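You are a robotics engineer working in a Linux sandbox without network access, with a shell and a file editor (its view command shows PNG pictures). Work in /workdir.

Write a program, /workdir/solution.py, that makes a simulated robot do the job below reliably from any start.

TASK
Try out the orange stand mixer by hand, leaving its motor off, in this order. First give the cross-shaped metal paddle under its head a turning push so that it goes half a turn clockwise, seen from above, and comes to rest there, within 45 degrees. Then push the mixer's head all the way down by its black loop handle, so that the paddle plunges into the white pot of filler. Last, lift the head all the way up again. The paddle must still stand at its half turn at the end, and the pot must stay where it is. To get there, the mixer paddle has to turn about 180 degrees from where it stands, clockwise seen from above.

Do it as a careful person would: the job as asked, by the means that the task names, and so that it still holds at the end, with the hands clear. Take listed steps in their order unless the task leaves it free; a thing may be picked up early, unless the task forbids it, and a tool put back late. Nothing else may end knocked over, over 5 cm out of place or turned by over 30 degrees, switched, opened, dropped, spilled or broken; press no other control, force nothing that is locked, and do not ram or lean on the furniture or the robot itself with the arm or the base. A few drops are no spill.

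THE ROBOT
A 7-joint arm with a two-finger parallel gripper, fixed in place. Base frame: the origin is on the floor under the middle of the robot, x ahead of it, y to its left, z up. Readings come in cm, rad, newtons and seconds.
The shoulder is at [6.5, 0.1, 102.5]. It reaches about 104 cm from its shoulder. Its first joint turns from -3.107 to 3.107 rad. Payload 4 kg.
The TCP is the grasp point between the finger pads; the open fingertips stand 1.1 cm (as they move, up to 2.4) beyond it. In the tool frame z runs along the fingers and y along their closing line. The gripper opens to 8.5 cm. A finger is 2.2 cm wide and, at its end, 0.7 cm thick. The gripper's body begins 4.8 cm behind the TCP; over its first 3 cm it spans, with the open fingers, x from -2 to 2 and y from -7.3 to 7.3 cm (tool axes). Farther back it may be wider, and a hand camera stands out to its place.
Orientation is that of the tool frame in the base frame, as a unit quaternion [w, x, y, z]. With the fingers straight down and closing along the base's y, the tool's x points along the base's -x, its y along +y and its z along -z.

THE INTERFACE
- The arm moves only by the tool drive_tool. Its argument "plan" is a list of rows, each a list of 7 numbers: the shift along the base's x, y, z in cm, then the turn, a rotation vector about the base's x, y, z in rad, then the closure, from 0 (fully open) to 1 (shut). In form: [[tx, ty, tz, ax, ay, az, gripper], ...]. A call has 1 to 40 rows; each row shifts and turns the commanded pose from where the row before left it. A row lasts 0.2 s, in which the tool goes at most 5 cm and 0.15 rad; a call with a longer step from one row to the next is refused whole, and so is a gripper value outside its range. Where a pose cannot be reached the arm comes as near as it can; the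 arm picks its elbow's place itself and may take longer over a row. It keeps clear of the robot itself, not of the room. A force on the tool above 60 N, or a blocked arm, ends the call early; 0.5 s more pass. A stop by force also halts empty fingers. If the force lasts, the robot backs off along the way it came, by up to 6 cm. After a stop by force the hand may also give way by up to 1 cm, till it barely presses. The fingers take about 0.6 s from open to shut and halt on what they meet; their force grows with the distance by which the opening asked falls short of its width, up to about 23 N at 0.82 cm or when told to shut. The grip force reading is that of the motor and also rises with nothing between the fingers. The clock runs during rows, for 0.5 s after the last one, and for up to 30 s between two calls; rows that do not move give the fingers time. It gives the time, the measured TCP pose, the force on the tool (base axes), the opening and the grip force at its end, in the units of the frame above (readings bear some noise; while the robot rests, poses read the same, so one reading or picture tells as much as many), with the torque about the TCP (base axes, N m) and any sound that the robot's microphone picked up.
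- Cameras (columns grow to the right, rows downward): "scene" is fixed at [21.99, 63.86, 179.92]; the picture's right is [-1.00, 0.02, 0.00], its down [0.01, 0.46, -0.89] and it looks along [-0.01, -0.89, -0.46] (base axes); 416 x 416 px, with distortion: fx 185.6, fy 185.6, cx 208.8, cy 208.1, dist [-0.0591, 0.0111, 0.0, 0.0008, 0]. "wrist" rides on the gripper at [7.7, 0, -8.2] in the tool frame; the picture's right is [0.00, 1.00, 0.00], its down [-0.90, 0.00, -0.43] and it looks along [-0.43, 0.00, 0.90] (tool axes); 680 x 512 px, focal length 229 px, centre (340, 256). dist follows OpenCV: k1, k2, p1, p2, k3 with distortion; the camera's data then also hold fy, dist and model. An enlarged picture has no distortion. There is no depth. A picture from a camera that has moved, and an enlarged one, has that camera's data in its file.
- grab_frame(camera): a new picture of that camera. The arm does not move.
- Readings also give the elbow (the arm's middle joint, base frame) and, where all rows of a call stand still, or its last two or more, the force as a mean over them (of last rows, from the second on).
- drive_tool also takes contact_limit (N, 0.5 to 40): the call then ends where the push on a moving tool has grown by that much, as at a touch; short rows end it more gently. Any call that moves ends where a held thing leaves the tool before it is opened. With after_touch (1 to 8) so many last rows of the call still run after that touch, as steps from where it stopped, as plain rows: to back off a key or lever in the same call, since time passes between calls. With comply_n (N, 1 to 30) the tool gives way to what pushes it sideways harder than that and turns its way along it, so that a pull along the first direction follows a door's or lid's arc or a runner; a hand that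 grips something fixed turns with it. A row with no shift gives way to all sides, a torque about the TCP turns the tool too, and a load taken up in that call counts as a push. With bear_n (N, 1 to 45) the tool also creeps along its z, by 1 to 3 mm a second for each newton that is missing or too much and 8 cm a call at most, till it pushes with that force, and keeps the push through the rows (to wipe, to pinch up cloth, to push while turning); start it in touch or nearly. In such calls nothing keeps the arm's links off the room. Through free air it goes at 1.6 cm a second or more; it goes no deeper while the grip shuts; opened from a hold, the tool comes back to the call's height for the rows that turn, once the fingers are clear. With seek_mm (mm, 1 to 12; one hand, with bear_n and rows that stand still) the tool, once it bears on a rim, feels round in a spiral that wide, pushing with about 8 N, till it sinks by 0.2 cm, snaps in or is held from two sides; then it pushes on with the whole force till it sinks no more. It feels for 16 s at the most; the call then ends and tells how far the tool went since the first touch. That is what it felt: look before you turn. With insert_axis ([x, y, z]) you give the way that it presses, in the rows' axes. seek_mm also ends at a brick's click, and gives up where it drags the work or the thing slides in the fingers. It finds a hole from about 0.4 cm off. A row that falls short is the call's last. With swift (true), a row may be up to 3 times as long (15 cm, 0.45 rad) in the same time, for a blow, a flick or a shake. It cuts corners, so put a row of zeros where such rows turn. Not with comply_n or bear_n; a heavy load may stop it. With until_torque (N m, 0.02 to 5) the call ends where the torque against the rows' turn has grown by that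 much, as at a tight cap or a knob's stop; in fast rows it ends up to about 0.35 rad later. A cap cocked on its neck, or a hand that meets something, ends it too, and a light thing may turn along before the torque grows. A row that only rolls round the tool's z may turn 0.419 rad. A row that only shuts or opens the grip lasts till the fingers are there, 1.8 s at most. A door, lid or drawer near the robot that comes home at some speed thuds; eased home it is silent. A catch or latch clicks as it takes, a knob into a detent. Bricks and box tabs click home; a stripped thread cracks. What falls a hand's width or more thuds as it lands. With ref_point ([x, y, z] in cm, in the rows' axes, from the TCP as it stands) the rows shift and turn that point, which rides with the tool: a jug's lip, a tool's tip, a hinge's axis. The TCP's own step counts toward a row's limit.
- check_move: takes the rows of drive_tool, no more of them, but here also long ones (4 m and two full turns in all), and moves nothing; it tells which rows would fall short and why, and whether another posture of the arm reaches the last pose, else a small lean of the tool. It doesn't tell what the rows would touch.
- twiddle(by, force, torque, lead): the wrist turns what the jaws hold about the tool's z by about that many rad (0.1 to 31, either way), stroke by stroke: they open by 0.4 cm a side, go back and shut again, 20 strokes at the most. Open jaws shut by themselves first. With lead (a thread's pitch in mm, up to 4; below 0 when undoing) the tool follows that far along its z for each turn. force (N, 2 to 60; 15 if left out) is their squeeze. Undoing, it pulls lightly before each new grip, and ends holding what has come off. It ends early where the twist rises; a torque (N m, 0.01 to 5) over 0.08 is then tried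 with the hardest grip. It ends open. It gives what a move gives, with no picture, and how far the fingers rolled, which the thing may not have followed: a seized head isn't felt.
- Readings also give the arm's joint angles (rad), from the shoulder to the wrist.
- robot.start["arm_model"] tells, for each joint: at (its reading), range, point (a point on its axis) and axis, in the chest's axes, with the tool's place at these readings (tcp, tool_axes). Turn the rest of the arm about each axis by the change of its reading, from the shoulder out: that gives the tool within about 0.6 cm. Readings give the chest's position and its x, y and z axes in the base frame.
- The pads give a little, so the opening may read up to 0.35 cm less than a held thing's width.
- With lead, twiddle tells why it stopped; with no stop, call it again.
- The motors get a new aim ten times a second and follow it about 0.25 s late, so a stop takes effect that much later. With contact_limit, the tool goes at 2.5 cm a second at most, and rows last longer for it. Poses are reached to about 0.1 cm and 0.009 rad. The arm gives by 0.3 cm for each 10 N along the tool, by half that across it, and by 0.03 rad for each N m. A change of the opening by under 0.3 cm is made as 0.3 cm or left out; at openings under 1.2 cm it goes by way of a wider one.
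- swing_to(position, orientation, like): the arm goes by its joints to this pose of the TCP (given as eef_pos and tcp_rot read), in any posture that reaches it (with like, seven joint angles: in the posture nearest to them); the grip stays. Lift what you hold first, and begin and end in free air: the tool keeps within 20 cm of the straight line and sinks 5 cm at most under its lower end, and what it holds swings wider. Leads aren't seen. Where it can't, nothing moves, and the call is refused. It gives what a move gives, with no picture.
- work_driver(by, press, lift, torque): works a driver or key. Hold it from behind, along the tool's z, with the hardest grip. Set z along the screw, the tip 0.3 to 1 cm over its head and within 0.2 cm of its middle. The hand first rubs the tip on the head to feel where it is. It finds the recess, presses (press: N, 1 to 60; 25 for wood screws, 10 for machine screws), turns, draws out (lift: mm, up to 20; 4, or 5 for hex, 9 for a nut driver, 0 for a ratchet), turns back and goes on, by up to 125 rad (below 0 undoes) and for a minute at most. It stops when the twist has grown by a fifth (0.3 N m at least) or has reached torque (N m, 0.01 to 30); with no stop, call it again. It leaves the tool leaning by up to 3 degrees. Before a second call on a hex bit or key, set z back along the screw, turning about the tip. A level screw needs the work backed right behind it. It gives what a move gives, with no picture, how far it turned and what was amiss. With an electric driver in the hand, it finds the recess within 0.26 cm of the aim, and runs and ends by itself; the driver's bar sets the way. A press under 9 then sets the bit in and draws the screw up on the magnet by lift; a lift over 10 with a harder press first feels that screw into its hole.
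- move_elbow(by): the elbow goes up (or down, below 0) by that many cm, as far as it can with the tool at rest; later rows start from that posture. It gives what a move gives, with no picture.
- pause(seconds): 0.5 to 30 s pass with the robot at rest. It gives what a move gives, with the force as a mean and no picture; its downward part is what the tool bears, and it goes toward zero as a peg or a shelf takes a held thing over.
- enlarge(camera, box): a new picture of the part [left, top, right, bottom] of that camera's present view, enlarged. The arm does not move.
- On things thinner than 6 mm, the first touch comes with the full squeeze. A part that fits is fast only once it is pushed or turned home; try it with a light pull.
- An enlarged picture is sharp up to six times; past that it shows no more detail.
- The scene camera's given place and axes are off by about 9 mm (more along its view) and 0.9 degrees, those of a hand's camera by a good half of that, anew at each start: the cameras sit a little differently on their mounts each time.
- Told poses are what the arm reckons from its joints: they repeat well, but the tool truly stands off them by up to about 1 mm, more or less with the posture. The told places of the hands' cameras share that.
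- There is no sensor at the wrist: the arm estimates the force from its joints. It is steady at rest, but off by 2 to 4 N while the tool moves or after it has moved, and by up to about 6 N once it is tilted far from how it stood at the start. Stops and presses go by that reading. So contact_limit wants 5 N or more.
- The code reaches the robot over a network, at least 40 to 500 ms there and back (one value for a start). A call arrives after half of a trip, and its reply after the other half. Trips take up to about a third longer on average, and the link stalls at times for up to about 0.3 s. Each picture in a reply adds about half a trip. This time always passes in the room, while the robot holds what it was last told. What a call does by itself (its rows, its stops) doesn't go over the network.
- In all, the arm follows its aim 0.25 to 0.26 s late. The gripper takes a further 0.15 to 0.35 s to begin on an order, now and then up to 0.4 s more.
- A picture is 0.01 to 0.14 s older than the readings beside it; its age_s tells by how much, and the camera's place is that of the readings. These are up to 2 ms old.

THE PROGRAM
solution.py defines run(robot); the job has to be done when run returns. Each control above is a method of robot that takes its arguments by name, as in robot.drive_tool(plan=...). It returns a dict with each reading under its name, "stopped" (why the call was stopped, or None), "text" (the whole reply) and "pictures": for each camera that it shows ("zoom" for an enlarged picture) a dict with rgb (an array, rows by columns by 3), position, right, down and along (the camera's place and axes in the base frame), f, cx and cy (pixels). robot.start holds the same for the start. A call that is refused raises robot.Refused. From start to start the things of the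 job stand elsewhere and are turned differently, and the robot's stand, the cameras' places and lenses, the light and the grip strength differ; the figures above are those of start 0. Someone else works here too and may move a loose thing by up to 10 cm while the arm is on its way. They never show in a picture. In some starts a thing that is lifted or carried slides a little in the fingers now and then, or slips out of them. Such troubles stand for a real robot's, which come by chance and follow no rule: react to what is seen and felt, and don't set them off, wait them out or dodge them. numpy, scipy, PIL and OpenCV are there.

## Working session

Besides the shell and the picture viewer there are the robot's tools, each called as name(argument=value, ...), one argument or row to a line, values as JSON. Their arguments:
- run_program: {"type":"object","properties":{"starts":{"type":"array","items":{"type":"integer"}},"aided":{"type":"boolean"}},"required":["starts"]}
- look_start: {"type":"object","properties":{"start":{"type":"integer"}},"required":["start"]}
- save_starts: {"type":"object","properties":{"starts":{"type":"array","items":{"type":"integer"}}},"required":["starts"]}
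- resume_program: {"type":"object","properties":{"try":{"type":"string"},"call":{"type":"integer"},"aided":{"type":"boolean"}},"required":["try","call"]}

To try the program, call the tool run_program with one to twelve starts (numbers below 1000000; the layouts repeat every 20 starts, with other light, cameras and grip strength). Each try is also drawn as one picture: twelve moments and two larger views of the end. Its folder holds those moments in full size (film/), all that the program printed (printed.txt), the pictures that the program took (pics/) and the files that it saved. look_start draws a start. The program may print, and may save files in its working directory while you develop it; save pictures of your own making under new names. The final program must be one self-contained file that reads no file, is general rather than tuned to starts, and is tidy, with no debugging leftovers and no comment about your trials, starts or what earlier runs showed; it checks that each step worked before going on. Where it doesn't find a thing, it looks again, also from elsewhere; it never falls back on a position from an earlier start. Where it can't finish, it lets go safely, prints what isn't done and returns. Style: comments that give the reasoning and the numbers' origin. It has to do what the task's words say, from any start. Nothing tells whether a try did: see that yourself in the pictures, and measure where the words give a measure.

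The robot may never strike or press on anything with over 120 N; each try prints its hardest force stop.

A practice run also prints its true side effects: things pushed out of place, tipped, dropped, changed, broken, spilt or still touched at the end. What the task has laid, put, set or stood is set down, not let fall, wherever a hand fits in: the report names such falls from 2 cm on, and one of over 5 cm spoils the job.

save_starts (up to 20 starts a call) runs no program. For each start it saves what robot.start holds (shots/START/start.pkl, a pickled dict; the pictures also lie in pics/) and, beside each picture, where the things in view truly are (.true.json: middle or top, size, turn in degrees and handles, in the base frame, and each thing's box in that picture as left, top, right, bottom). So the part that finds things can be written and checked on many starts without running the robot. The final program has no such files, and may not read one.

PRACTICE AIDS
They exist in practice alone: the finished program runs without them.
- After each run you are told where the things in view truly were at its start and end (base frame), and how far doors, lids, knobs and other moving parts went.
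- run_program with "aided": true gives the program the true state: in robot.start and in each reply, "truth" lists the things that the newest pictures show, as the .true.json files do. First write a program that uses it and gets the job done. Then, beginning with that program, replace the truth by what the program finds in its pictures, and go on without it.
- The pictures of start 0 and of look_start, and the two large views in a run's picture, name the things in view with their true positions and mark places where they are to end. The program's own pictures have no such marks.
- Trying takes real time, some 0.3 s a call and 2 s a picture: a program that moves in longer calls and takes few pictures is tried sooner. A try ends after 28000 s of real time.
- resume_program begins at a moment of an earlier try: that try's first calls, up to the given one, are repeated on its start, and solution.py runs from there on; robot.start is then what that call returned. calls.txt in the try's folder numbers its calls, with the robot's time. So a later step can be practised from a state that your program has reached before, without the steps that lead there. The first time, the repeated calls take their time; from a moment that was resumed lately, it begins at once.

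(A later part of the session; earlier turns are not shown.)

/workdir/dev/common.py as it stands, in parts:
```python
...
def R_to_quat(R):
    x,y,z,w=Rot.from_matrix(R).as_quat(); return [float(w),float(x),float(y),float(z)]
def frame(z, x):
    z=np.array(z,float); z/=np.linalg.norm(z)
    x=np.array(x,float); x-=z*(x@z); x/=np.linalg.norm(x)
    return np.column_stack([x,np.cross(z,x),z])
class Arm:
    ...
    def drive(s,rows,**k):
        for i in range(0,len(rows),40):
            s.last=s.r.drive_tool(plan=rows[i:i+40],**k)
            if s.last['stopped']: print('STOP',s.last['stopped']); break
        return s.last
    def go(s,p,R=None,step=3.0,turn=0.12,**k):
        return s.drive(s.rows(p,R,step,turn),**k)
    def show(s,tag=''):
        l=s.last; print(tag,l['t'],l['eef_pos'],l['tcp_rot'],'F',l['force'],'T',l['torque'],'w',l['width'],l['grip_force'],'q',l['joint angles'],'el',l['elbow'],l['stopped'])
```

```bash
cd /workdir; ls -R runs/002_start0; cat runs/002_start0/calls.txt
```

```text
runs/002_start0:
calls.txt
film
film.png
out.pkl
pics
printed.txt
solution.py

runs/002_start0/film:
00_0s.png
01_0s.png
02_4s.png
03_4s.png
04_4s.png
05_4s.png
06_10s.png
07_10s.png
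08_10s.png
09_10s.png
10_10s.png
11_10s.png

runs/002_start0/pics:
000_scene.json
000_scene.png
000_wrist.json
000_wrist.png
003_wrist.json
003_wrist.png
004_zoom.json
004_zoom.png
005_scene.json
005_scene.png
007_wrist.json
007_wrist.png
010_wrist.json
010_wrist.png
1 0.1 s check_move
2 3.5 s drive_tool
3 3.7 s grab_frame
4 3.9 s enlarge
5 4.1 s grab_frame
6 7.2 s drive_tool
7 7.3 s grab_frame
8 9.9 s drive_tool
9 10.0 s grab_frame
```

View /workdir/runs/002_start0/film.png

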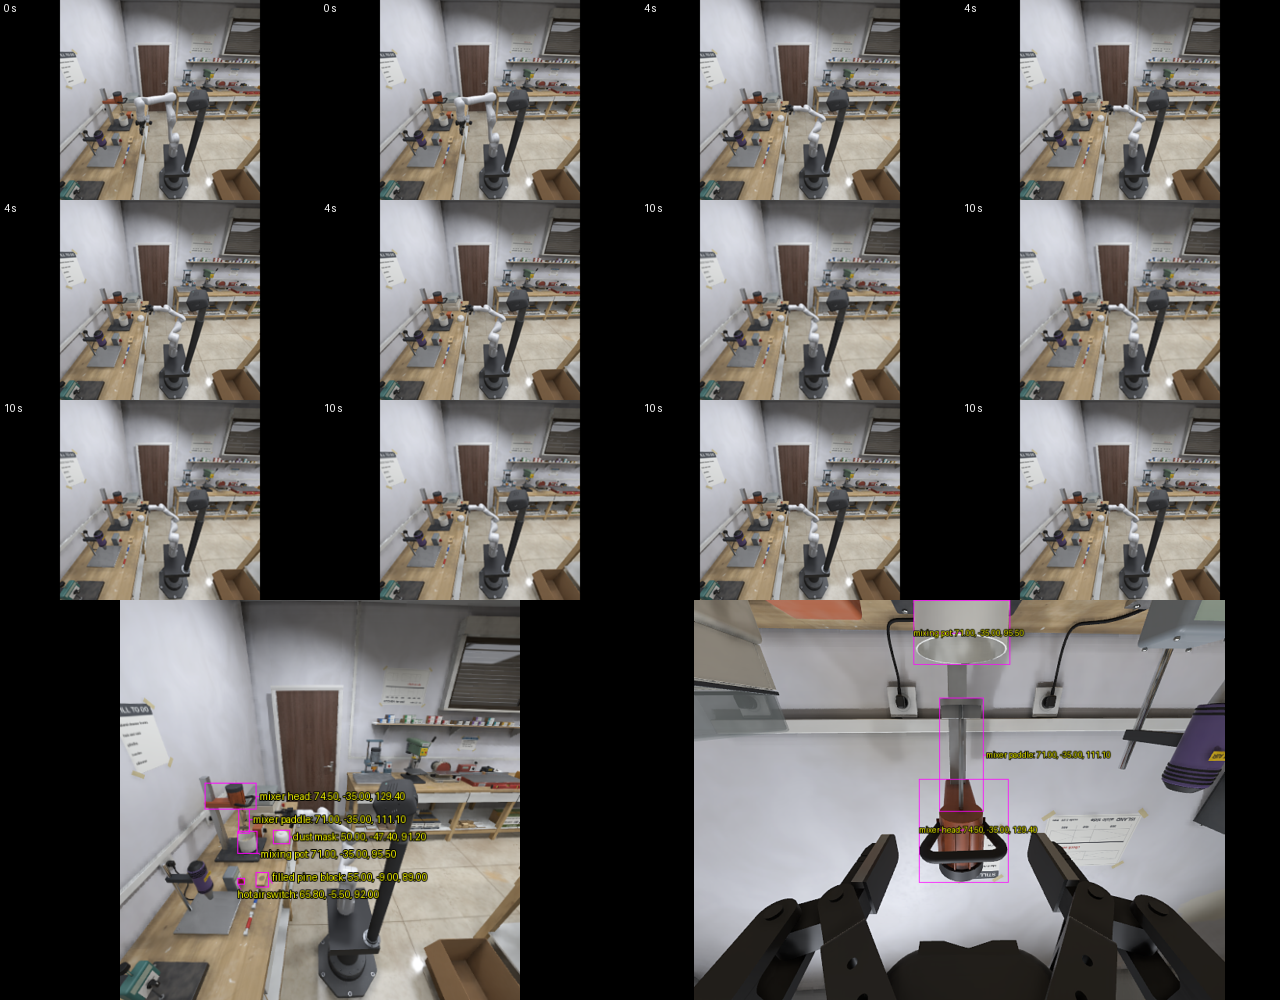

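View /workdir/runs/002_start0/pics/007_wrist.png

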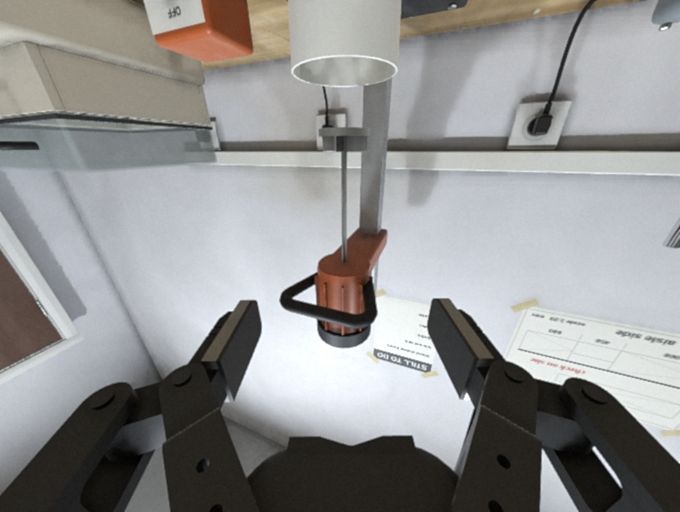

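View /workdir/runs/002_start0/pics/004_zoom.png

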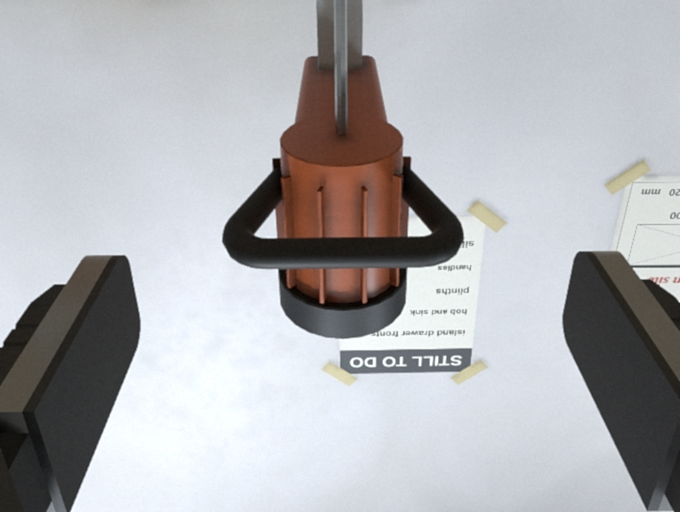

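```bash
cd /workdir; cat >> dev/common.py <<'EOF'
def aim(yaw,pitch,roll=0):
    y,p=np.radians(yaw),np.radians(pitch)
    R=frame([np.cos(y)*np.cos(p),np.sin(y)*np.cos(p),-np.sin(p)],[0,0,1])
    return R@Rot.from_euler('z',roll,degrees=True).as_matrix()
def project(pic,P):
    d=np.atleast_2d(P)-pic['position']
    z=d@pic['along']
    return np.stack([pic['cx']+pic['f']*(d@pic['right'])/z,pic['cy']+pic['f']*(d@pic['down'])/z],-1)
def zoom_on(robot,pic,P,k):
    u,v=project(pic,P)[0]; w,h=340/k,256/k
    u=np.clip(u,w,680-w); v=np.clip(v,h,512-h)
    return robot.enlarge(camera='wrist',box=[int(u-w),int(v-h),int(u+w),int(v+h)])
EOF
cat > dev/e2.py <<'EOF'
def run(robot):
    a=Arm(robot)
    tr={t['name']:t for t in robot.start['truth']}
    c=np.array(tr['mixer paddle']['centre']); pad=np.array([c[0],c[1],105.]); han=np.array([c[0]-6,c[1],128.])
    out=[]
    def shot(tag,*Z):
        a.show(tag)
        r=robot.grab_frame(camera='wrist'); out.append((tag,a.last,r))
        for P,k in Z:
            out.append((tag+'z',a.last,zoom_on(robot,r['pictures']['wrist'],P,k)))
    a.last=robot.swing_to(position=[42,-18,122],orientation=R_to_quat(aim(-25,5)),like=[-0.45,0.0,0,2.1,0,-0.6,0])
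    print(a.last['text'])
    shot('far',(han,3))
    for yaw,pitch,dist,dz in ((-25,20,12,0),(-55,20,10,0),(15,20,10,0),(0,0,10,1),(-20,25,6,2)):
        R=aim(yaw,pitch); a.go(pad-dist*R[:,2]+[0,0,dz],R); shot(f'p{yaw}_{pitch}',(pad,4))
    a.grip=1.0
    a.drive([[0,0,0,0,0,0,1.0]]); shot('closed',(a.p,3))
    a.grip=0.0
    R=aim(-20,10); a.go(pad-22*R[:,2],R)
    for yaw,pitch,dist,dz in ((-20,0,16,0),(-55,10,16,0),(10,10,16,0),(0,25,14,2)):
        R=aim(yaw,pitch); a.go(han-dist*R[:,2]+[0,0,dz],R); shot(f'h{yaw}_{pitch}',(han,2.5))
    pickle.dump(out,open('out.pkl','wb'))
EOF
cat dev/common.py dev/e2.py > solution.py
```

```text
(no output)
```

run_program(
  starts=[0],
  aided=true,
)

```text
start 0: the program crashed; ended at 0 s after 1 calls; force stops 0; side effects: none; picture: runs/003_start0/film.png
truly, at the start (base frame, cm): mixer paddle middle [71.0, -35.0, 111.1], turned to 0.0 degrees (shut 0.0, open 360.0); mixer head middle [74.5, -35.0, 129.4], slid to 0.0 (shut 0.0, open 15.0); blue sleeved connector middle [55.0, 3.5, 88.9], turned -90.0 degrees; filled pine block middle [55.0, -9.0, 89.0], turned -90.0 degrees; red sleeved connector middle [55.0, 16.0, 88.9], turned -90.0 degrees; hot air switch middle [65.8, -5.5, 92.0], turned to 0.0 degrees (shut 0.0, open 90.0)
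truly, at the end (base frame, cm): mixer paddle middle [71.0, -35.0, 111.1], turned to 0.0 degrees (shut 0.0, open 360.0); mixer head middle [74.5, -35.0, 129.4], slid to 0.0 (shut 0.0, open 15.0); blue sleeved connector middle [55.0, 3.5, 88.9], turned -90.0 degrees; filled pine block middle [55.0, -9.0, 89.0], turned -90.0 degrees; red sleeved connector middle [55.0, 16.0, 88.9], turned -90.0 degrees; hot air switch middle [65.8, -5.5, 92.0], turned to 0.0 degrees (shut 0.0, open 90.0)
truly, parts that move: mixer paddle turns from 0 (shut) to 360 (open) degrees: 0 at the start, 0 to 0 on the way, 0 at the end; mixer head slides from 0 (shut) to 150 (open) mm: 0 at the start, 0 to 0 on the way, 0 at the end; hot air switch turns from 0 (shut) to 90 (open) degrees: 0 at the start, 0 to 0 on the way, 0 at the end
Traceback (most recent call last):
  File "solution.py", line 55, in run
    a.last=robot.swing_to(position=[42,-18,122],orientation=R_to_quat(aim(-25,5)),like=[-0.45,0.0,0,2.1,0,-0.6,0])
           ~~~~~~~~~~~~~~^^^^^^^^^^^^^^^^^^^^^^^^^^^^^^^^^^^^^^^^^^^^^^^^^^^^^^^^^^^^^^^^^^^^^^^^^^^^^^^^^^^^^^^^^
Refused: it found no way there; nothing moved
```

```bash
cd /workdir; cat > dev/kin.py <<'EOF'
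from scipy.optimize import least_squares
class Kin:
    def __init__(s,start):
        m=start['arm_model']; s.at=np.array(m['at']); s.rng=np.array(m['range'])
        o=np.array(start['chest position'])
        s.pt=np.array(m['point'])+o; s.ax=np.array(m['axis']); s.ax/=np.linalg.norm(s.ax,axis=1)[:,None]
        s.tcp=np.array(m['tcp'])+o; s.R0=np.array(m['tool_axes']).T
    def fk(s,q):
        R=np.eye(3); t=np.zeros(3); pts=[]
        for i in range(7):
            pts.append(R@s.pt[i]+t)
            Ri=Rot.from_rotvec(s.ax[i]*(q[i]-s.at[i])).as_matrix()
            t=t+R@(s.pt[i]-Ri@s.pt[i]); R=R@Ri
        return R@s.tcp+t,R@s.R0,np.array(pts)
    def ik(s,p,R,like,w=0.01):
        def f(q):
            pp,RR,_=s.fk(q)
            return np.r_[(pp-p)/10,Rot.from_matrix(RR@R.T).as_rotvec()*3,w*(q-like)]
        r=least_squares(f,np.clip(like,s.rng[:,0]+.01,s.rng[:,1]-.01),bounds=(s.rng[:,0],s.rng[:,1]))
        return r.x,np.linalg.norm(r.fun[:6])
EOF
cat > dev/t1.py <<'EOF'
exec(open('dev/common.py').read()); exec(open('dev/kin.py').read())
np.set_printoptions(precision=2,suppress=True,linewidth=200)
st=pickle.load(open('shots/0/start.pkl','rb')); k=Kin(st)
for s in (1,8,14):
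    s2=pickle.load(open(f'shots/{s}/start.pkl','rb')); print(k.fk(np.array(s2['joint angles']))[0],s2['eef_pos'])
for p,R in (([42,-18,122],aim(-25,5)),([42,-18,122],aim(-25,30)),([40,-15,125],aim(-25,45)),([69,-35,105],aim(-25,25)),([69,-37,105],aim(25,25)),([62,-35,128],aim(0,0,90)),([62,-35,113],aim(0,0,90)),([62,-35,113],aim(0,0,-90))):
  for like in ([-0.45,0.0,0,2.1,0,-0.6,0],[0.45,0.0,0,2.1,0,-0.6,0],st['joint angles']):
    q,e=k.ik(np.array(p,float),R,np.array(like)); print(p,q,round(e,3),k.fk(q)[2][3])
EOF
python3 dev/t1.py
```

```text
[ 37.27   1.46 112.93] [37.28, 1.48, 112.96]
[ 37.22  -3.31 112.96] [37.24, -3.32, 112.94]
[ 37.37  -0.35 112.94] [37.37, -0.33, 112.92]
[42, -18, 122] [-0.79 -0.43 -0.12  2.53  0.53 -0.51 -0.5 ] 0.004 [ -6.96  12.18 140.61]
[42, -18, 122] [-0.72 -0.43 -0.08  2.53  0.47 -0.49 -0.44] 0.006 [ -7.63  11.31 140.65]
[42, -18, 122] [2.42 0.45 2.88 2.53 3.05 0.43 3.05] 0.423 [ -6.77  13.68 140.2 ]
[42, -18, 122] [-0.4  -0.44  0.06  2.11 -0.01  0.42  0.05] 0.0 [-10.68   6.5  140.56]
[42, -18, 122] [-0.25 -0.45  0.14  2.11  0.2   0.43 -0.16] 0.0 [-11.71   4.02 140.44]
[42, -18, 122] [ 3.05 -0.54  1.78  2.53  1.24  2.04  3.05] 2.759 [ 27.12  -0.54 138.87]
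[40, -15, 125] [-0.45 -0.38 -0.03  1.78  0.    0.96 -0.02] 0.0 [ -8.38   6.3  141.52]
[40, -15, 125] [-0.1  -0.39  0.15  1.79  0.22  0.98 -0.23] 0.0 [-10.04   1.03 141.37]
[40, -15, 125] [ 3.05 -0.5  -1.24  1.33 -1.28  2.04  1.19] 1.693 [ 26.67  -0.85 139.11]
[69, -35, 105] [-0.65  0.52 -0.14  1.78  0.19 -0.29 -0.08] 0.0 [ 22.28 -13.19 138.95]
[69, -35, 105] [-0.56  0.52 -0.01  1.79  0.35 -0.31 -0.28] 0.0 [ 23.27 -11.5  139.06]
[69, -35, 105] [ 2.57 -0.51  3.05  1.81  3.05  0.32  3.05] 0.762 [ 24.1   -9.62 139.25]
[69, -37, 105] [-0.67  0.91  0.56  1.08  1.55 -1.48 -1.27] 0.0 [ 31.77 -21.43 127.89]
[69, -37, 105] [-0.62  0.94  0.69  1.08  1.46 -1.55 -1.28] 0.0 [ 33.35 -20.5  126.99]
[69, -37, 105] [ 1.76 -1.13  1.96  1.09 -0.09  0.87  1.33] 0.0 [ 14.67 -36.83 120.94]
[62, -35, 128] [-0.9   0.36  0.07  1.67  1.25 -1.05 -2.61] 0.0 [ 14.8  -11.92 141.85]
[62, -35, 128] [ 1.36 -0.71  1.78  1.69  1.63 -0.37 -2.46] 0.001 [  1.54 -26.58 134.82]
[62, -35, 128] [ 1.35 -0.95  1.48  1.7   2.61 -0.06  3.05] 0.0 [ -0.34 -33.38 127.33]
[62, -35, 113] [-1.08  0.6  -0.18  1.87  1.09 -1.12 -2.1 ] 0.0 [ 16.72 -21.08 137.27]
[62, -35, 113] [-0.85  0.59  0.15  1.88  1.04 -1.27 -2.19] 0.0 [ 21.08 -17.91 137.42]
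[62, -35, 113] [ 1.4  -1.34  1.5   1.9   2.98  0.17  3.05] 0.0 [  0.07 -40.37 112.86]
[62, -35, 113] [-0.76  0.59  0.28  1.88  1.02 -1.32  0.91] 0.0 [ 22.82 -16.72 137.22]
[62, -35, 113] [-0.55  0.64  0.59  1.89  0.96 -1.47  0.82] 0.0 [ 27.27 -13.9  136.  ]
[62, -35, 113] [ 1.39 -1.27  1.57  1.9   0.31 -0.17  2.55] 0.0 [  0.04 -39.63 115.37]
```

```bash
cd /workdir; cat > dev/t2.py <<'EOF'
exec(open('dev/common.py').read()); exec(open('dev/kin.py').read())
np.set_printoptions(precision=2,suppress=True,linewidth=200)
for s in (0,1,8,14):
  st=pickle.load(open(f'shots/{s}/start.pkl','rb')); k=Kin(st); q0=np.array(st['joint angles'])
  for p,R in (([42,-18,122],aim(-25,5)),([42,-18,122],aim(-25,30)),([40,-15,125],aim(-25,45)),([38,-10,120],aim(-15,70)),([38,0,120],aim(0,89))):
    q,e=k.ik(np.array(p,float),R,np.array([-0.3,0,0,1.8,0,1,0]))
    P=np.array([k.fk(q0+(q-q0)*t)[0] for t in np.linspace(0,1,21)])
    d=P[-1]-P[0]; t=np.clip((P-P[0])@d/(d@d),0,1)
    print(s,p,q,round(e,3),'dev',np.linalg.norm(P-P[0]-t[:,None]*d,axis=1).max().round(1),'minz',P[:,2].min().round(1),'maxx',P[:,0].max().round(1))
EOF
python3 dev/t2.py
```

```text
0 [42, -18, 122] [-0.74 -0.43 -0.09  2.53  0.49 -0.5  -0.46] 0.005 dev 6.1 minz 112.4 maxx 46.0
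0 [42, -18, 122] [-0.37 -0.44  0.08  2.11  0.02  0.42  0.01] 0.0 dev 2.5 minz 112.9 maxx 42.5
0 [40, -15, 125] [-0.38 -0.38  0.01  1.78  0.05  0.96 -0.06] 0.0 dev 1.4 minz 112.9 maxx 40.0
0 [38, -10, 120] [-0.3  -0.19  0.02  1.59 -0.02  1.39  0.06] 0.0 dev 3.3 minz 112.9 maxx 38.0
0 [38, 0, 120] [-0.14  0.02 -0.14  1.35  0.    1.76  0.  ] 0.0 dev 3.8 minz 112.9 maxx 38.0
1 [42, -18, 122] [-0.75 -0.43 -0.1   2.53  0.5  -0.5  -0.46] 0.006 dev 11.4 minz 112.9 maxx 42.0
1 [42, -18, 122] [-0.37 -0.44  0.08  2.11  0.02  0.43  0.01] 0.0 dev 5.1 minz 112.9 maxx 42.0
1 [40, -15, 125] [-0.38 -0.38  0.01  1.78  0.05  0.96 -0.06] 0.0 dev 5.9 minz 112.9 maxx 40.0
1 [38, -10, 120] [-0.3  -0.19  0.02  1.59 -0.02  1.39  0.06] 0.0 dev 8.1 minz 112.9 maxx 38.0
1 [38, 0, 120] [-0.14  0.02 -0.14  1.35  0.    1.76  0.  ] 0.0 dev 8.2 minz 112.9 maxx 38.0
8 [42, -18, 122] [-0.72 -0.43 -0.08  2.53  0.47 -0.49 -0.43] 0.005 dev 8.7 minz 111.2 maxx 44.7
8 [42, -18, 122] [-0.37 -0.44  0.08  2.11  0.02  0.43  0.01] 0.0 dev 3.6 minz 112.8 maxx 42.9
8 [40, -15, 125] [-0.38 -0.38  0.01  1.78  0.05  0.96 -0.06] 0.0 dev 1.8 minz 113.0 maxx 40.4
8 [38, -10, 120] [-0.3  -0.19  0.02  1.59 -0.02  1.39  0.06] 0.0 dev 0.4 minz 113.0 maxx 38.1
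8 [38, 0, 120] [-0.14  0.02 -0.14  1.35  0.    1.76  0.  ] 0.0 dev 0.2 minz 113.0 maxx 38.0
14 [42, -18, 122] [-0.72 -0.43 -0.08  2.53  0.46 -0.49 -0.43] 0.005 dev 8.7 minz 112.6 maxx 42.0
14 [42, -18, 122] [-0.37 -0.44  0.08  2.11  0.02  0.43  0.01] 0.0 dev 2.5 minz 112.9 maxx 42.0
14 [40, -15, 125] [-0.38 -0.38  0.01  1.78  0.05  0.96 -0.06] 0.0 dev 3.3 minz 112.9 maxx 40.0
14 [38, -10, 120] [-0.3  -0.19  0.02  1.59 -0.02  1.39  0.06] 0.0 dev 5.5 minz 112.9 maxx 38.0
14 [38, 0, 120] [-0.14  0.02 -0.14  1.35  0.    1.76  0.  ] 0.0 dev 5.3 minz 112.9 maxx 38.0
```

```bash
cd /workdir; sed -i 's/position=\[42,-18,122\],orientation=R_to_quat(aim(-25,5)),like=\[-0.45,0.0,0,2.1,0,-0.6,0\]/position=[40,-15,125],orientation=R_to_quat(aim(-22,25)),like=[-0.38,-0.4,0,2.1,0,0.4,0]/' dev/e2.py
sed -i 's/((-20,0,16,0),(-55,10,16,0),(10,10,16,0),(0,25,14,2))/((-20,0,16,3),(-55,10,16,3),(10,10,16,3),(0,25,14,5))/' dev/e2.py
cat dev/common.py dev/e2.py > solution.py
```

```text
(no output)
```

run_program(
  starts=[0],
  aided=true,
)

```text
start 0: the program ran to its end; ended at 39 s after 34 calls; force stops 0; side effects: none; picture: runs/004_start0/film.png
truly, at the start (base frame, cm): mixer paddle middle [71.0, -35.0, 111.1], turned to 0.0 degrees (shut 0.0, open 360.0); mixer head middle [74.5, -35.0, 129.4], slid to 0.0 (shut 0.0, open 15.0); blue sleeved connector middle [55.0, 3.5, 88.9], turned -90.0 degrees; filled pine block middle [55.0, -9.0, 89.0], turned -90.0 degrees; red sleeved connector middle [55.0, 16.0, 88.9], turned -90.0 degrees; hot air switch middle [65.8, -5.5, 92.0], turned to 0.0 degrees (shut 0.0, open 90.0)
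truly, at the end (base frame, cm): mixer paddle middle [71.0, -35.0, 111.1], turned to 0.0 degrees (shut 0.0, open 360.0); mixer head middle [74.5, -35.0, 129.4], slid to 0.0 (shut 0.0, open 15.0)
truly, parts that move: mixer paddle turns from 0 (shut) to 360 (open) degrees: 0 at the start, 0 to 0 on the way, 0 at the end; mixer head slides from 0 (shut) to 150 (open) mm: 0 at the start, 0 to 0 on the way, 0 at the end; hot air switch turns from 0 (shut) to 90 (open) degrees: 0 at the start, 0 to 0 on the way, 0 at the end; mixer switch turns from 0 (shut) to 90 (open) degrees: 0 at the start, 0 to 0 on the way, 0 at the end; third finishing bench drawer slides from 0 (shut) to 400 (open) mm: 0 at the start, 0 to 0 on the way, 0 at the end
, 0.829, -0.16, 0.527]
force: [-3.6, -0.2, 2.5]
torque: [0.19, -0.17, 0.2]
width: 8.5
grip_force: 0.1
joint angles: [-0.367, -0.56, 0.059, 2.131, -0.049, 0.44, 0.086]
elbow: [-14.99, 7.5, 138.11]
chest position: [-0.02, 0.0, 102.47]
chest axes: [[1.0, 0.0, 0.0], [0.0, 1.0, 0.0], [0.0, 0.0, 1.0]]
far 8.1 [40.02, -15.01, 125.01] [0.1, 0.829, -0.16, 0.527] F [-3.6, -0.2, 2.5] T [0.19, -0.17, 0.2] w 8.5 0.1 q [-0.367, -0.56, 0.059, 2.131, -0.049, 0.44, 0.086] el [-14.99, 7.5, 138.11] None
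p-25_20 11.7 [60.81, -30.19, 108.98] [0.125, 0.799, -0.178, 0.56] F [-4.3, 0.7, 2.7] T [0.17, -0.24, 0.14] w 8.5 0.0 q [0.122, 0.382, 0.888, 2.124, 0.644, -0.634, -0.737] el [22.11, 1.21, 141.31] None
p-55_20 13.9 [65.61, -27.3, 108.5] [0.266, 0.727, -0.38, 0.508] F [-4.4, -1.0, 3.1] T [0.46, -0.35, 0.49] w 8.5 0.0 q [0.709, 0.853, 1.367, 1.836, -0.07, 0.038, -0.833] el [31.1, 20.1, 129.68] None
p15_20 17.6 [61.77, -37.45, 108.39] [-0.074, 0.812, 0.107, 0.57] F [-1.8, -0.4, 0.3] T [0.07, -0.08, 0.03] w 8.5 0.1 q [-0.759, 0.693, 0.447, 1.47, 1.536, -1.375, -1.086] el [25.2, -19.12, 134.7] None
p0_0 19.4 [61.06, -35.0, 106.04] [0.001, 0.707, -0.001, 0.707] F [-4.2, -0.7, 1.4] T [0.07, -0.14, 0.18] w 8.5 0.0 q [-0.768, 0.738, 0.291, 1.944, 0.965, -1.457, -0.501] el [26.1, -20.19, 133.51] None
p-20_25 21.6 [65.95, -33.17, 109.53] [0.091, 0.831, -0.145, 0.53] F [-3.3, -0.1, 2.9] T [0.18, -0.11, 0.01] w 8.5 0.1 q [-0.197, 0.419, 0.579, 1.84, 1.103, -0.506, -1.098] el [22.99, -4.09, 140.79] None
closed 23.6 [65.96, -33.12, 109.5] [0.091, 0.831, -0.145, 0.529] F [-4.5, -0.4, 2.5] T [0.17, -0.2, 0.08] w 0.0 16.5 q [-0.197, 0.419, 0.578, 1.84, 1.101, -0.504, -1.096] el [22.99, -4.01, 140.8] None
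h-20_0 28.4 [50.04, -29.51, 131.08] [0.121, 0.697, -0.123, 0.696] F [-4.8, -0.1, 3.0] T [0.21, 0.1, 0.13] w 8.5 0.2 q [-0.098, -0.168, 0.698, 2.124, 0.915, -0.565, -0.714] el [-0.58, 0.01, 144.0] None
h-55_10 32.4 [55.89, -22.17, 133.6] [0.299, 0.679, -0.356, 0.568] F [-3.6, 0.8, 3.9] T [0.49, -0.19, 0.3] w 8.5 0.0 q [-2.164, -0.92, -0.972, 1.682, -0.986, 0.572, 0.187] el [24.21, 28.39, 127.61] None
h10_10 36.5 [49.62, -37.63, 133.83] [-0.056, 0.76, 0.07, 0.643] F [-2.2, -2.0, 0.7] T [0.14, -0.12, 0.29] w 8.5 0.1 q [-1.869, 0.517, -1.038, 1.312, -0.951, 1.068, 1.506] el [-0.8, -19.19, 139.32] None
h0_25 38.4 [52.3, -34.97, 139.02] [-0.003, 0.845, -0.001, 0.535] F [-3.1, -0.8, 0.4] T [0.05, -0.23, 0.16] w 8.5 0.1 q [-1.587, 0.302, -0.778, 1.045, -0.67, 1.148, 0.956] el [5.1, -12.09, 142.8] None
```

```bash
cd /workdir; cat > dev/sheet.py <<'EOF'
import pickle,sys,cv2,numpy as np
out=pickle.load(open(sys.argv[1],'rb')); idx=eval(sys.argv[2]); cols=int(sys.argv[3])
ims=[]
for i in idx:
    tag,l,r=out[i]; p=list(r['pictures'].values())[0]; im=np.ascontiguousarray(p['rgb'][:,:,::-1]); im=cv2.resize(im,(680,512))
    cv2.putText(im,f'{i} {tag}',(5,20),0,0.6,(0,0,255),2); ims.append(im)
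while len(ims)%cols: ims.append(ims[0]*0)
cv2.imwrite('pics/sheet.png',np.vstack([np.hstack(ims[i:i+cols]) for i in range(0,len(ims),cols)]))
print([(i,o[0]) for i,o in enumerate(out)])
EOF
python3 dev/sheet.py runs/004_start0/out.pkl "[0,1,2,3,5,7,9,11,12]" 3
```

```text
[(0, 'far'), (1, 'farz'), (2, 'p-25_20'), (3, 'p-25_20z'), (4, 'p-55_20'), (5, 'p-55_20z'), (6, 'p15_20'), (7, 'p15_20z'), (8, 'p0_0'), (9, 'p0_0z'), (10, 'p-20_25'), (11, 'p-20_25z'), (12, 'closed'), (13, 'closedz'), (14, 'h-20_0'), (15, 'h-20_0z'), (16, 'h-55_10'), (17, 'h-55_10z'), (18, 'h10_10'), (19, 'h10_10z'), (20, 'h0_25'), (21, 'h0_25z')]
```

View /workdir/pics/sheet.png

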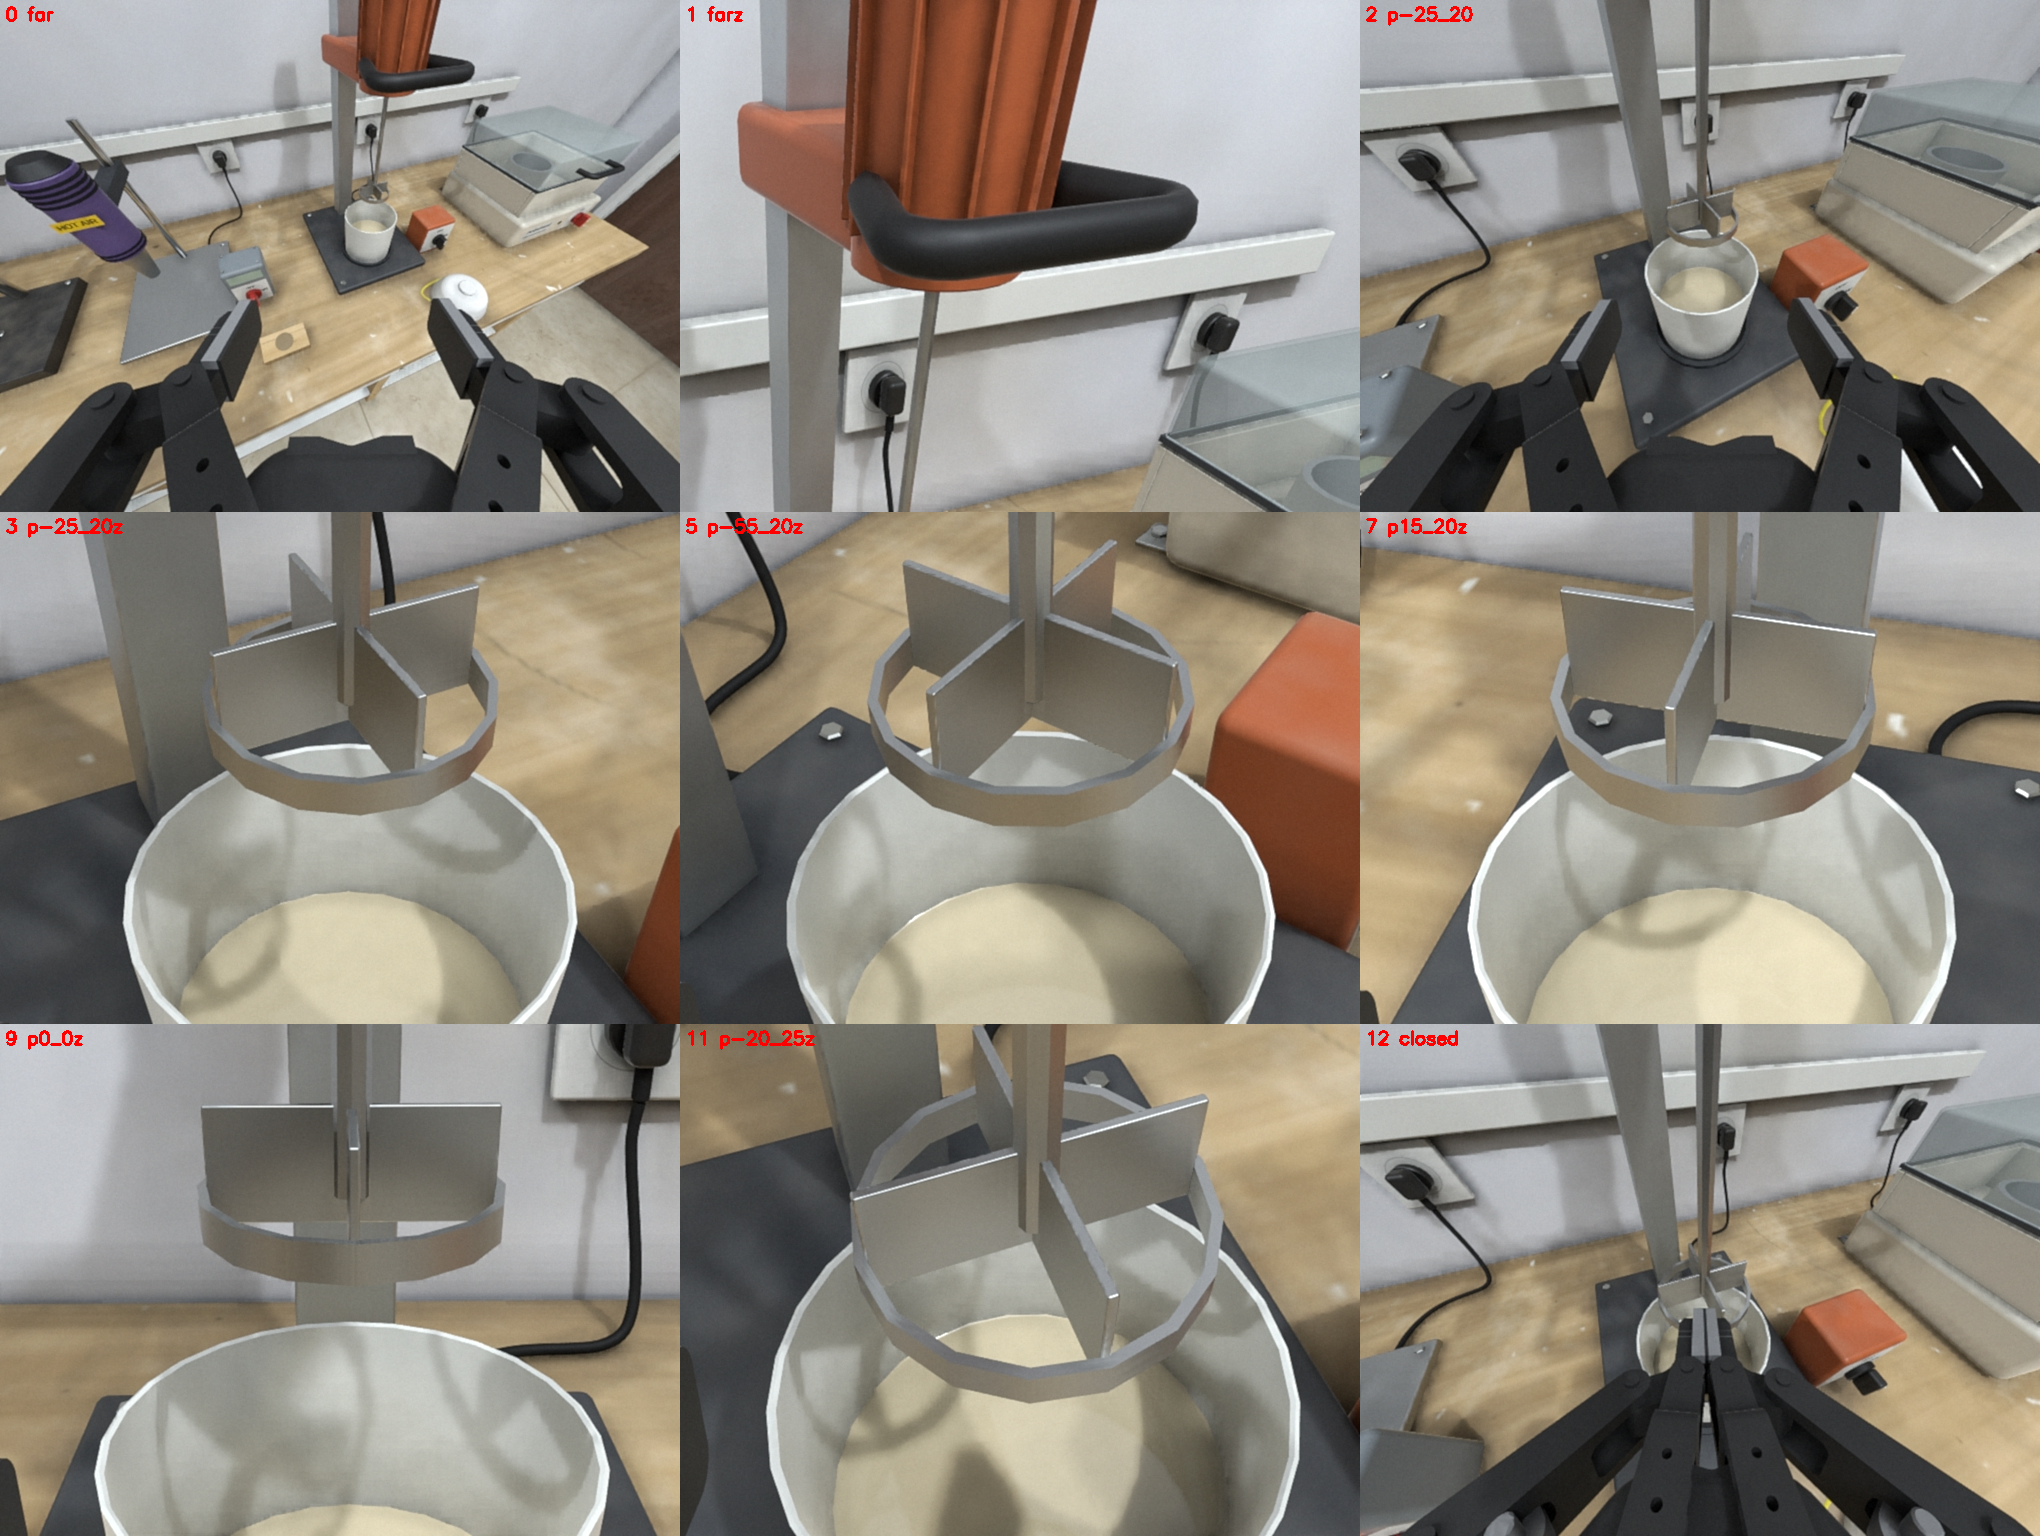

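```bash
cd /workdir; cat > dev/t3.py <<'EOF'
exec(open('dev/common.py').read())
from scipy.optimize import least_squares
np.set_printoptions(precision=2,suppress=True,linewidth=200)
out=pickle.load(open('runs/004_start0/out.pkl','rb'))
pic=lambda i:list(out[i][2]['pictures'].values())[0]
print({k:v for k,v in pic(3).items() if k!='rgb'},pic(3)['rgb'].shape)
print({k:v for k,v in pic(2).items() if k!='rgb'})
obs={3:{0:(213,142),1:(478,75),2:(421,183),3:(292,43)},5:{0:(253,180),1:(433,30),2:(494,152),3:(226,50)},7:{0:(202,77),1:(514,122),2:(311,197)},9:{0:(202,82),1:(501,81),2:(354,125)},11:{0:(174,172),1:(527,73),2:(433,272)}}
def cam(p,e):
    A=np.column_stack([p['right'],p['down'],p['along']]); q=dict(p)
    q['position']=p['position']+A@e[:3]; B=A@Rot.from_rotvec(e[3:]).as_matrix(); q['right'],q['down'],q['along']=B.T
    return q
def f(x,w):
    P=x[:12].reshape(4,3); r=[]
    for i,o in obs.items():
        for j,uv in o.items(): r+=list(project(cam(pic(i),x[12:]),P[j])[0]-uv)
    return np.r_[r,w*x[12:15]/0.3,w*x[15:]/0.006]
x0=np.r_[np.tile([71,-35,107.],4),np.zeros(6)]
for w in (1000,1):
    r=least_squares(f,x0,args=(w,)); print(r.x[:12].reshape(4,3),r.x[12:15],np.degrees(r.x[15:]),np.sqrt(np.mean(r.fun[:-6]**2)))
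EOF
python3 dev/t3.py; python3 dev/sheet.py runs/004_start0/out.pkl "[14,16,18,20,13,21]" 3 >/dev/null
```

```text
{'position': array([ 56.21, -28.07, 118.9 ]), 'right': array([-0.43, -0.9 ,  0.  ]), 'down': array([-0.64,  0.3 , -0.7 ]), 'along': array([ 0.63, -0.3 , -0.71]), 'f': 916.4, 'cx': 344.0, 'cy': 336.0, 'age_s': 0.033} (512, 680, 3)
{'position': array([ 56.21, -28.08, 118.91]), 'right': array([-0.43, -0.9 ,  0.  ]), 'down': array([-0.64,  0.3 , -0.7 ]), 'along': array([ 0.63, -0.3 , -0.71]), 'f': 229.1, 'cx': 340.0, 'cy': 256.0, 'age_s': 0.022}
[[ 70.92 -32.26 108.95]
 [ 70.96 -38.2  108.97]
 [ 68.   -35.25 108.96]
 [ 73.87 -35.15 108.93]] [-0.  0. -0.] [ 0. -0. -0.] 1.9638371472727048
[[ 70.98 -32.1  108.88]
 [ 71.   -38.04 108.87]
 [ 68.07 -35.06 108.85]
 [ 73.99 -35.06 108.85]] [-0.29  0.16  0.12] [0.37 0.36 0.29] 0.7974183689323008
```

View /workdir/pics/sheet.png

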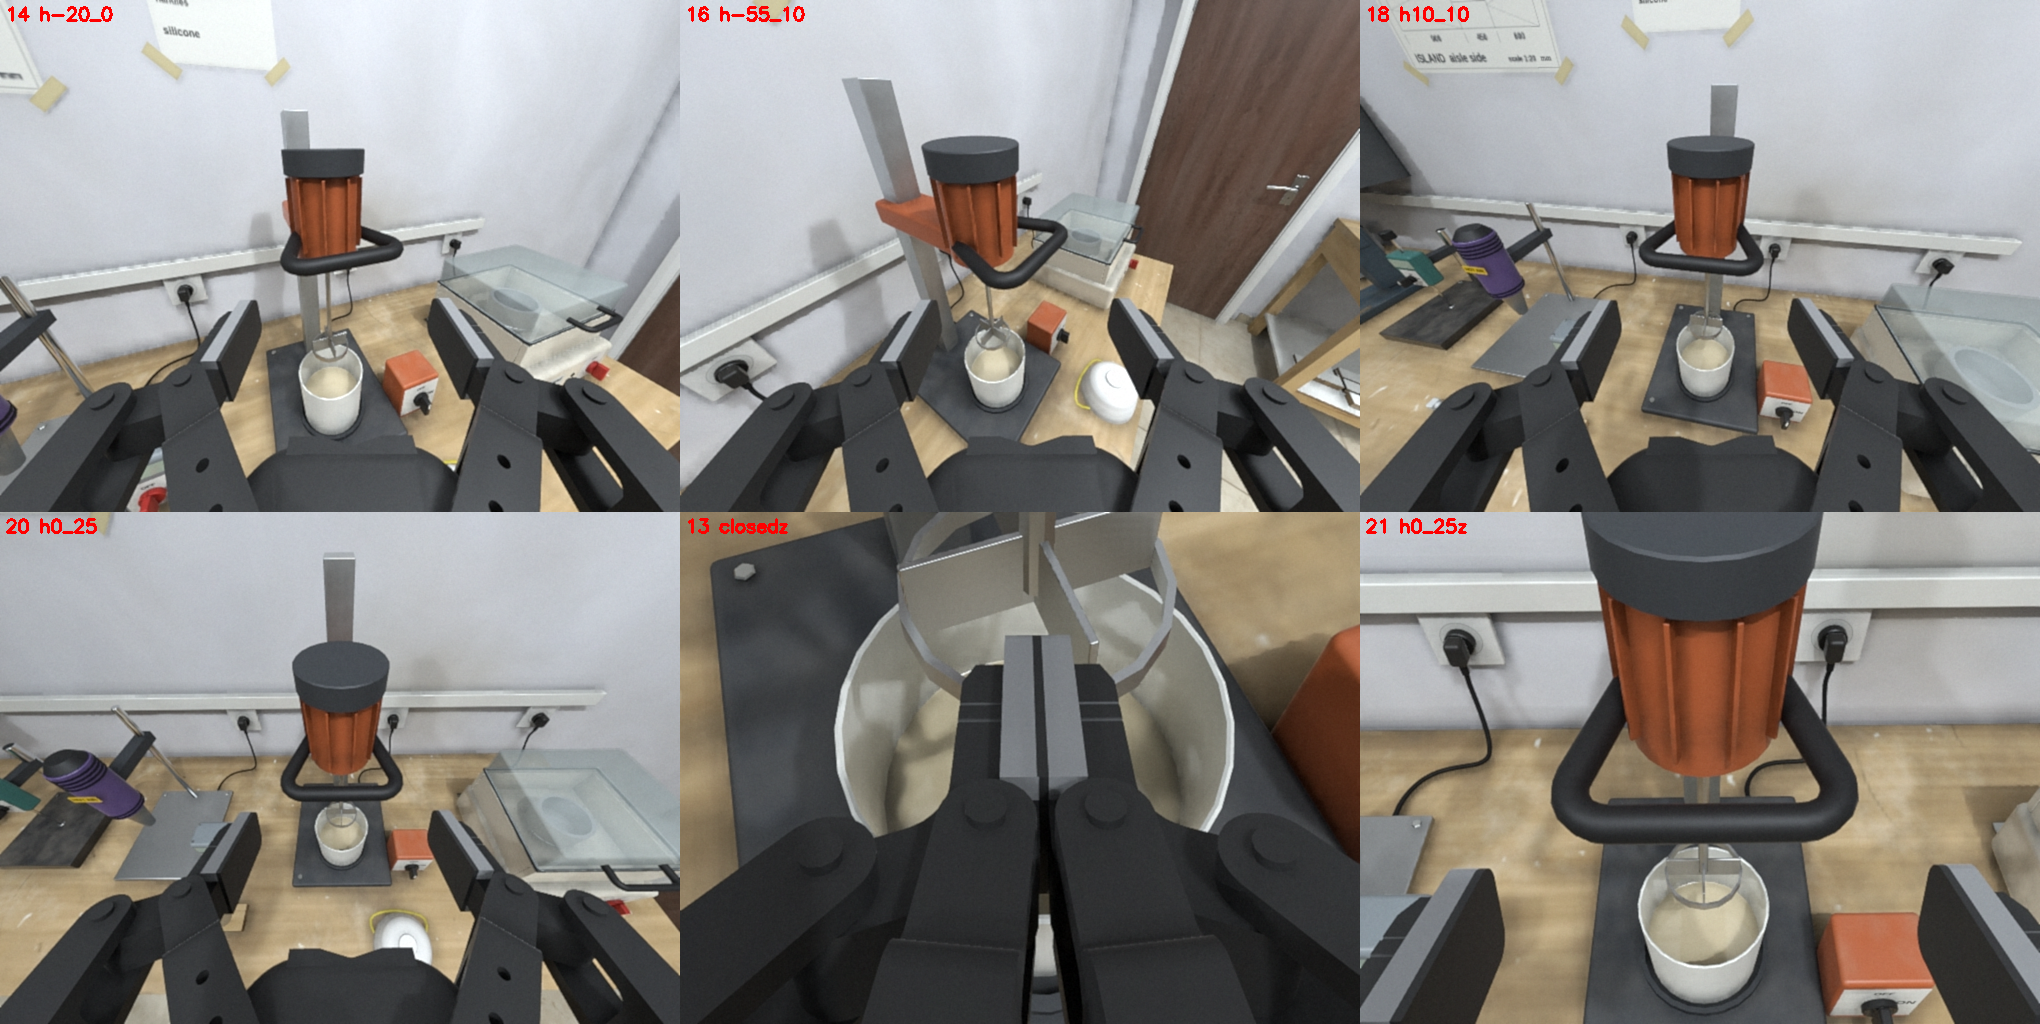

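```bash
cd /workdir; cat > dev/t4.py <<'EOF'
exec(open('dev/common.py').read())
from scipy.optimize import least_squares
np.set_printoptions(precision=2,suppress=True,linewidth=200)
out=pickle.load(open('runs/004_start0/out.pkl','rb'))
E=np.r_[-0.29,0.16,0.12,np.radians([0.37,0.36,0.29])]
def cam(p,e=E):
    A=np.column_stack([p['right'],p['down'],p['along']]); q=dict(p)
    q['position']=p['position']+A@e[:3]; B=A@Rot.from_rotvec(e[3:]).as_matrix(); q['right'],q['down'],q['along']=B.T
    return q
pic=lambda i:cam(list(out[i][2]['pictures'].values())[0])
C=np.array([71,-35.05,0])
def circ(i,pts,z0,r0):
    # radius and height of a level circle on the axis through the listed pixels
    def f(x):
        r=[]
        for k,uvs in pts.items():
            p=pic(k)
            for u,v in uvs:
                d=p['along']+p['right']*(u-p['cx'])/p['f']+p['down']*(v-p['cy'])/p['f']
                P=p['position']+d*(x[0]-p['position'][2])/d[2]; r.append(np.hypot(*(P-C)[:2])-x[1])
        return r
    r=least_squares(f,[z0,r0]); print(i,r.x,np.abs(r.fun).max())
circ('ring top outer',{3:[(203,190),(497,180),(360,271)],5:[(188,190),(513,190),(350,282)],9:[(198,168),(505,168),(350,222)]},107,3.3)
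circ('pot rim outer',{3:[(124,405),(577,405),(350,231)],5:[(107,405),(595,405),(350,219)],9:[(95,448),(610,448),(350,297)]},101,5.3)
circ('cap top',{20:[(293,153),(389,153),(341,129),(341,173)]},139,5)
def zline(i,u,v,x,y):
    p=pic(i); z=least_squares(lambda z:project(p,[C[0]+x,C[1]+y,z[0]])[0][1]-v,[110.]).x[0]; print('z',z,project(p,[C[0]+x,C[1]+y,z]),u)
zline(9,350,260,-3.3,0); zline(9,300,197,-0.1,1); zline(21,340,264,-4.0,0); zline(21,340,108,-4.8,0); zline(21,340,50,-4.8,0)
def seg(p,im,P,col=(0,255,0)):
    uv=project(p,P+C); cv2.polylines(im,[np.round(uv*16).astype(np.int32)],False,col,1,cv2.LINE_AA,4)
t=np.linspace(0,2*np.pi,64)
ring=lambda r,z:np.c_[r*np.cos(t),r*np.sin(t),z+0*t]
ims=[]
for i in (1,15,17,19,21,5):
    p=pic(i); im=np.ascontiguousarray(p['rgb'][:,:,::-1])
    for r,z in ((4.2,124),(4.6,138),(4.6,141),(3.2,107),(3.2,106),(5.0,102)): seg(p,im,ring(r,z))
    seg(p,im,np.array([[-1,4,128],[-9,5,128],[-9,-5,128],[-1,-4,128.]]),(0,255,255))
    ims.append(cv2.resize(im,(680,512)))
cv2.imwrite('pics/sheet.png',np.vstack([np.hstack(ims[:3]),np.hstack(ims[3:])]))
EOF
python3 dev/t4.py
```

```text
ring top outer [107.18   3.15] 0.05033534204580192
pot rim outer [101.     5.87] 0.05103856374482696
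cap top [138.42   4.68] 0.09953100534501758
z 106.49311110093933 [[354.74 260.  ]] 350
z 106.45880566431497 [[303.67 197.  ]] 300
z 125.00641700215887 [[343.7 264. ]] 340
z 135.72433113671661 [[344.22 108.  ]] 340
z 138.17969428965603 [[344.33  50.  ]] 340
```

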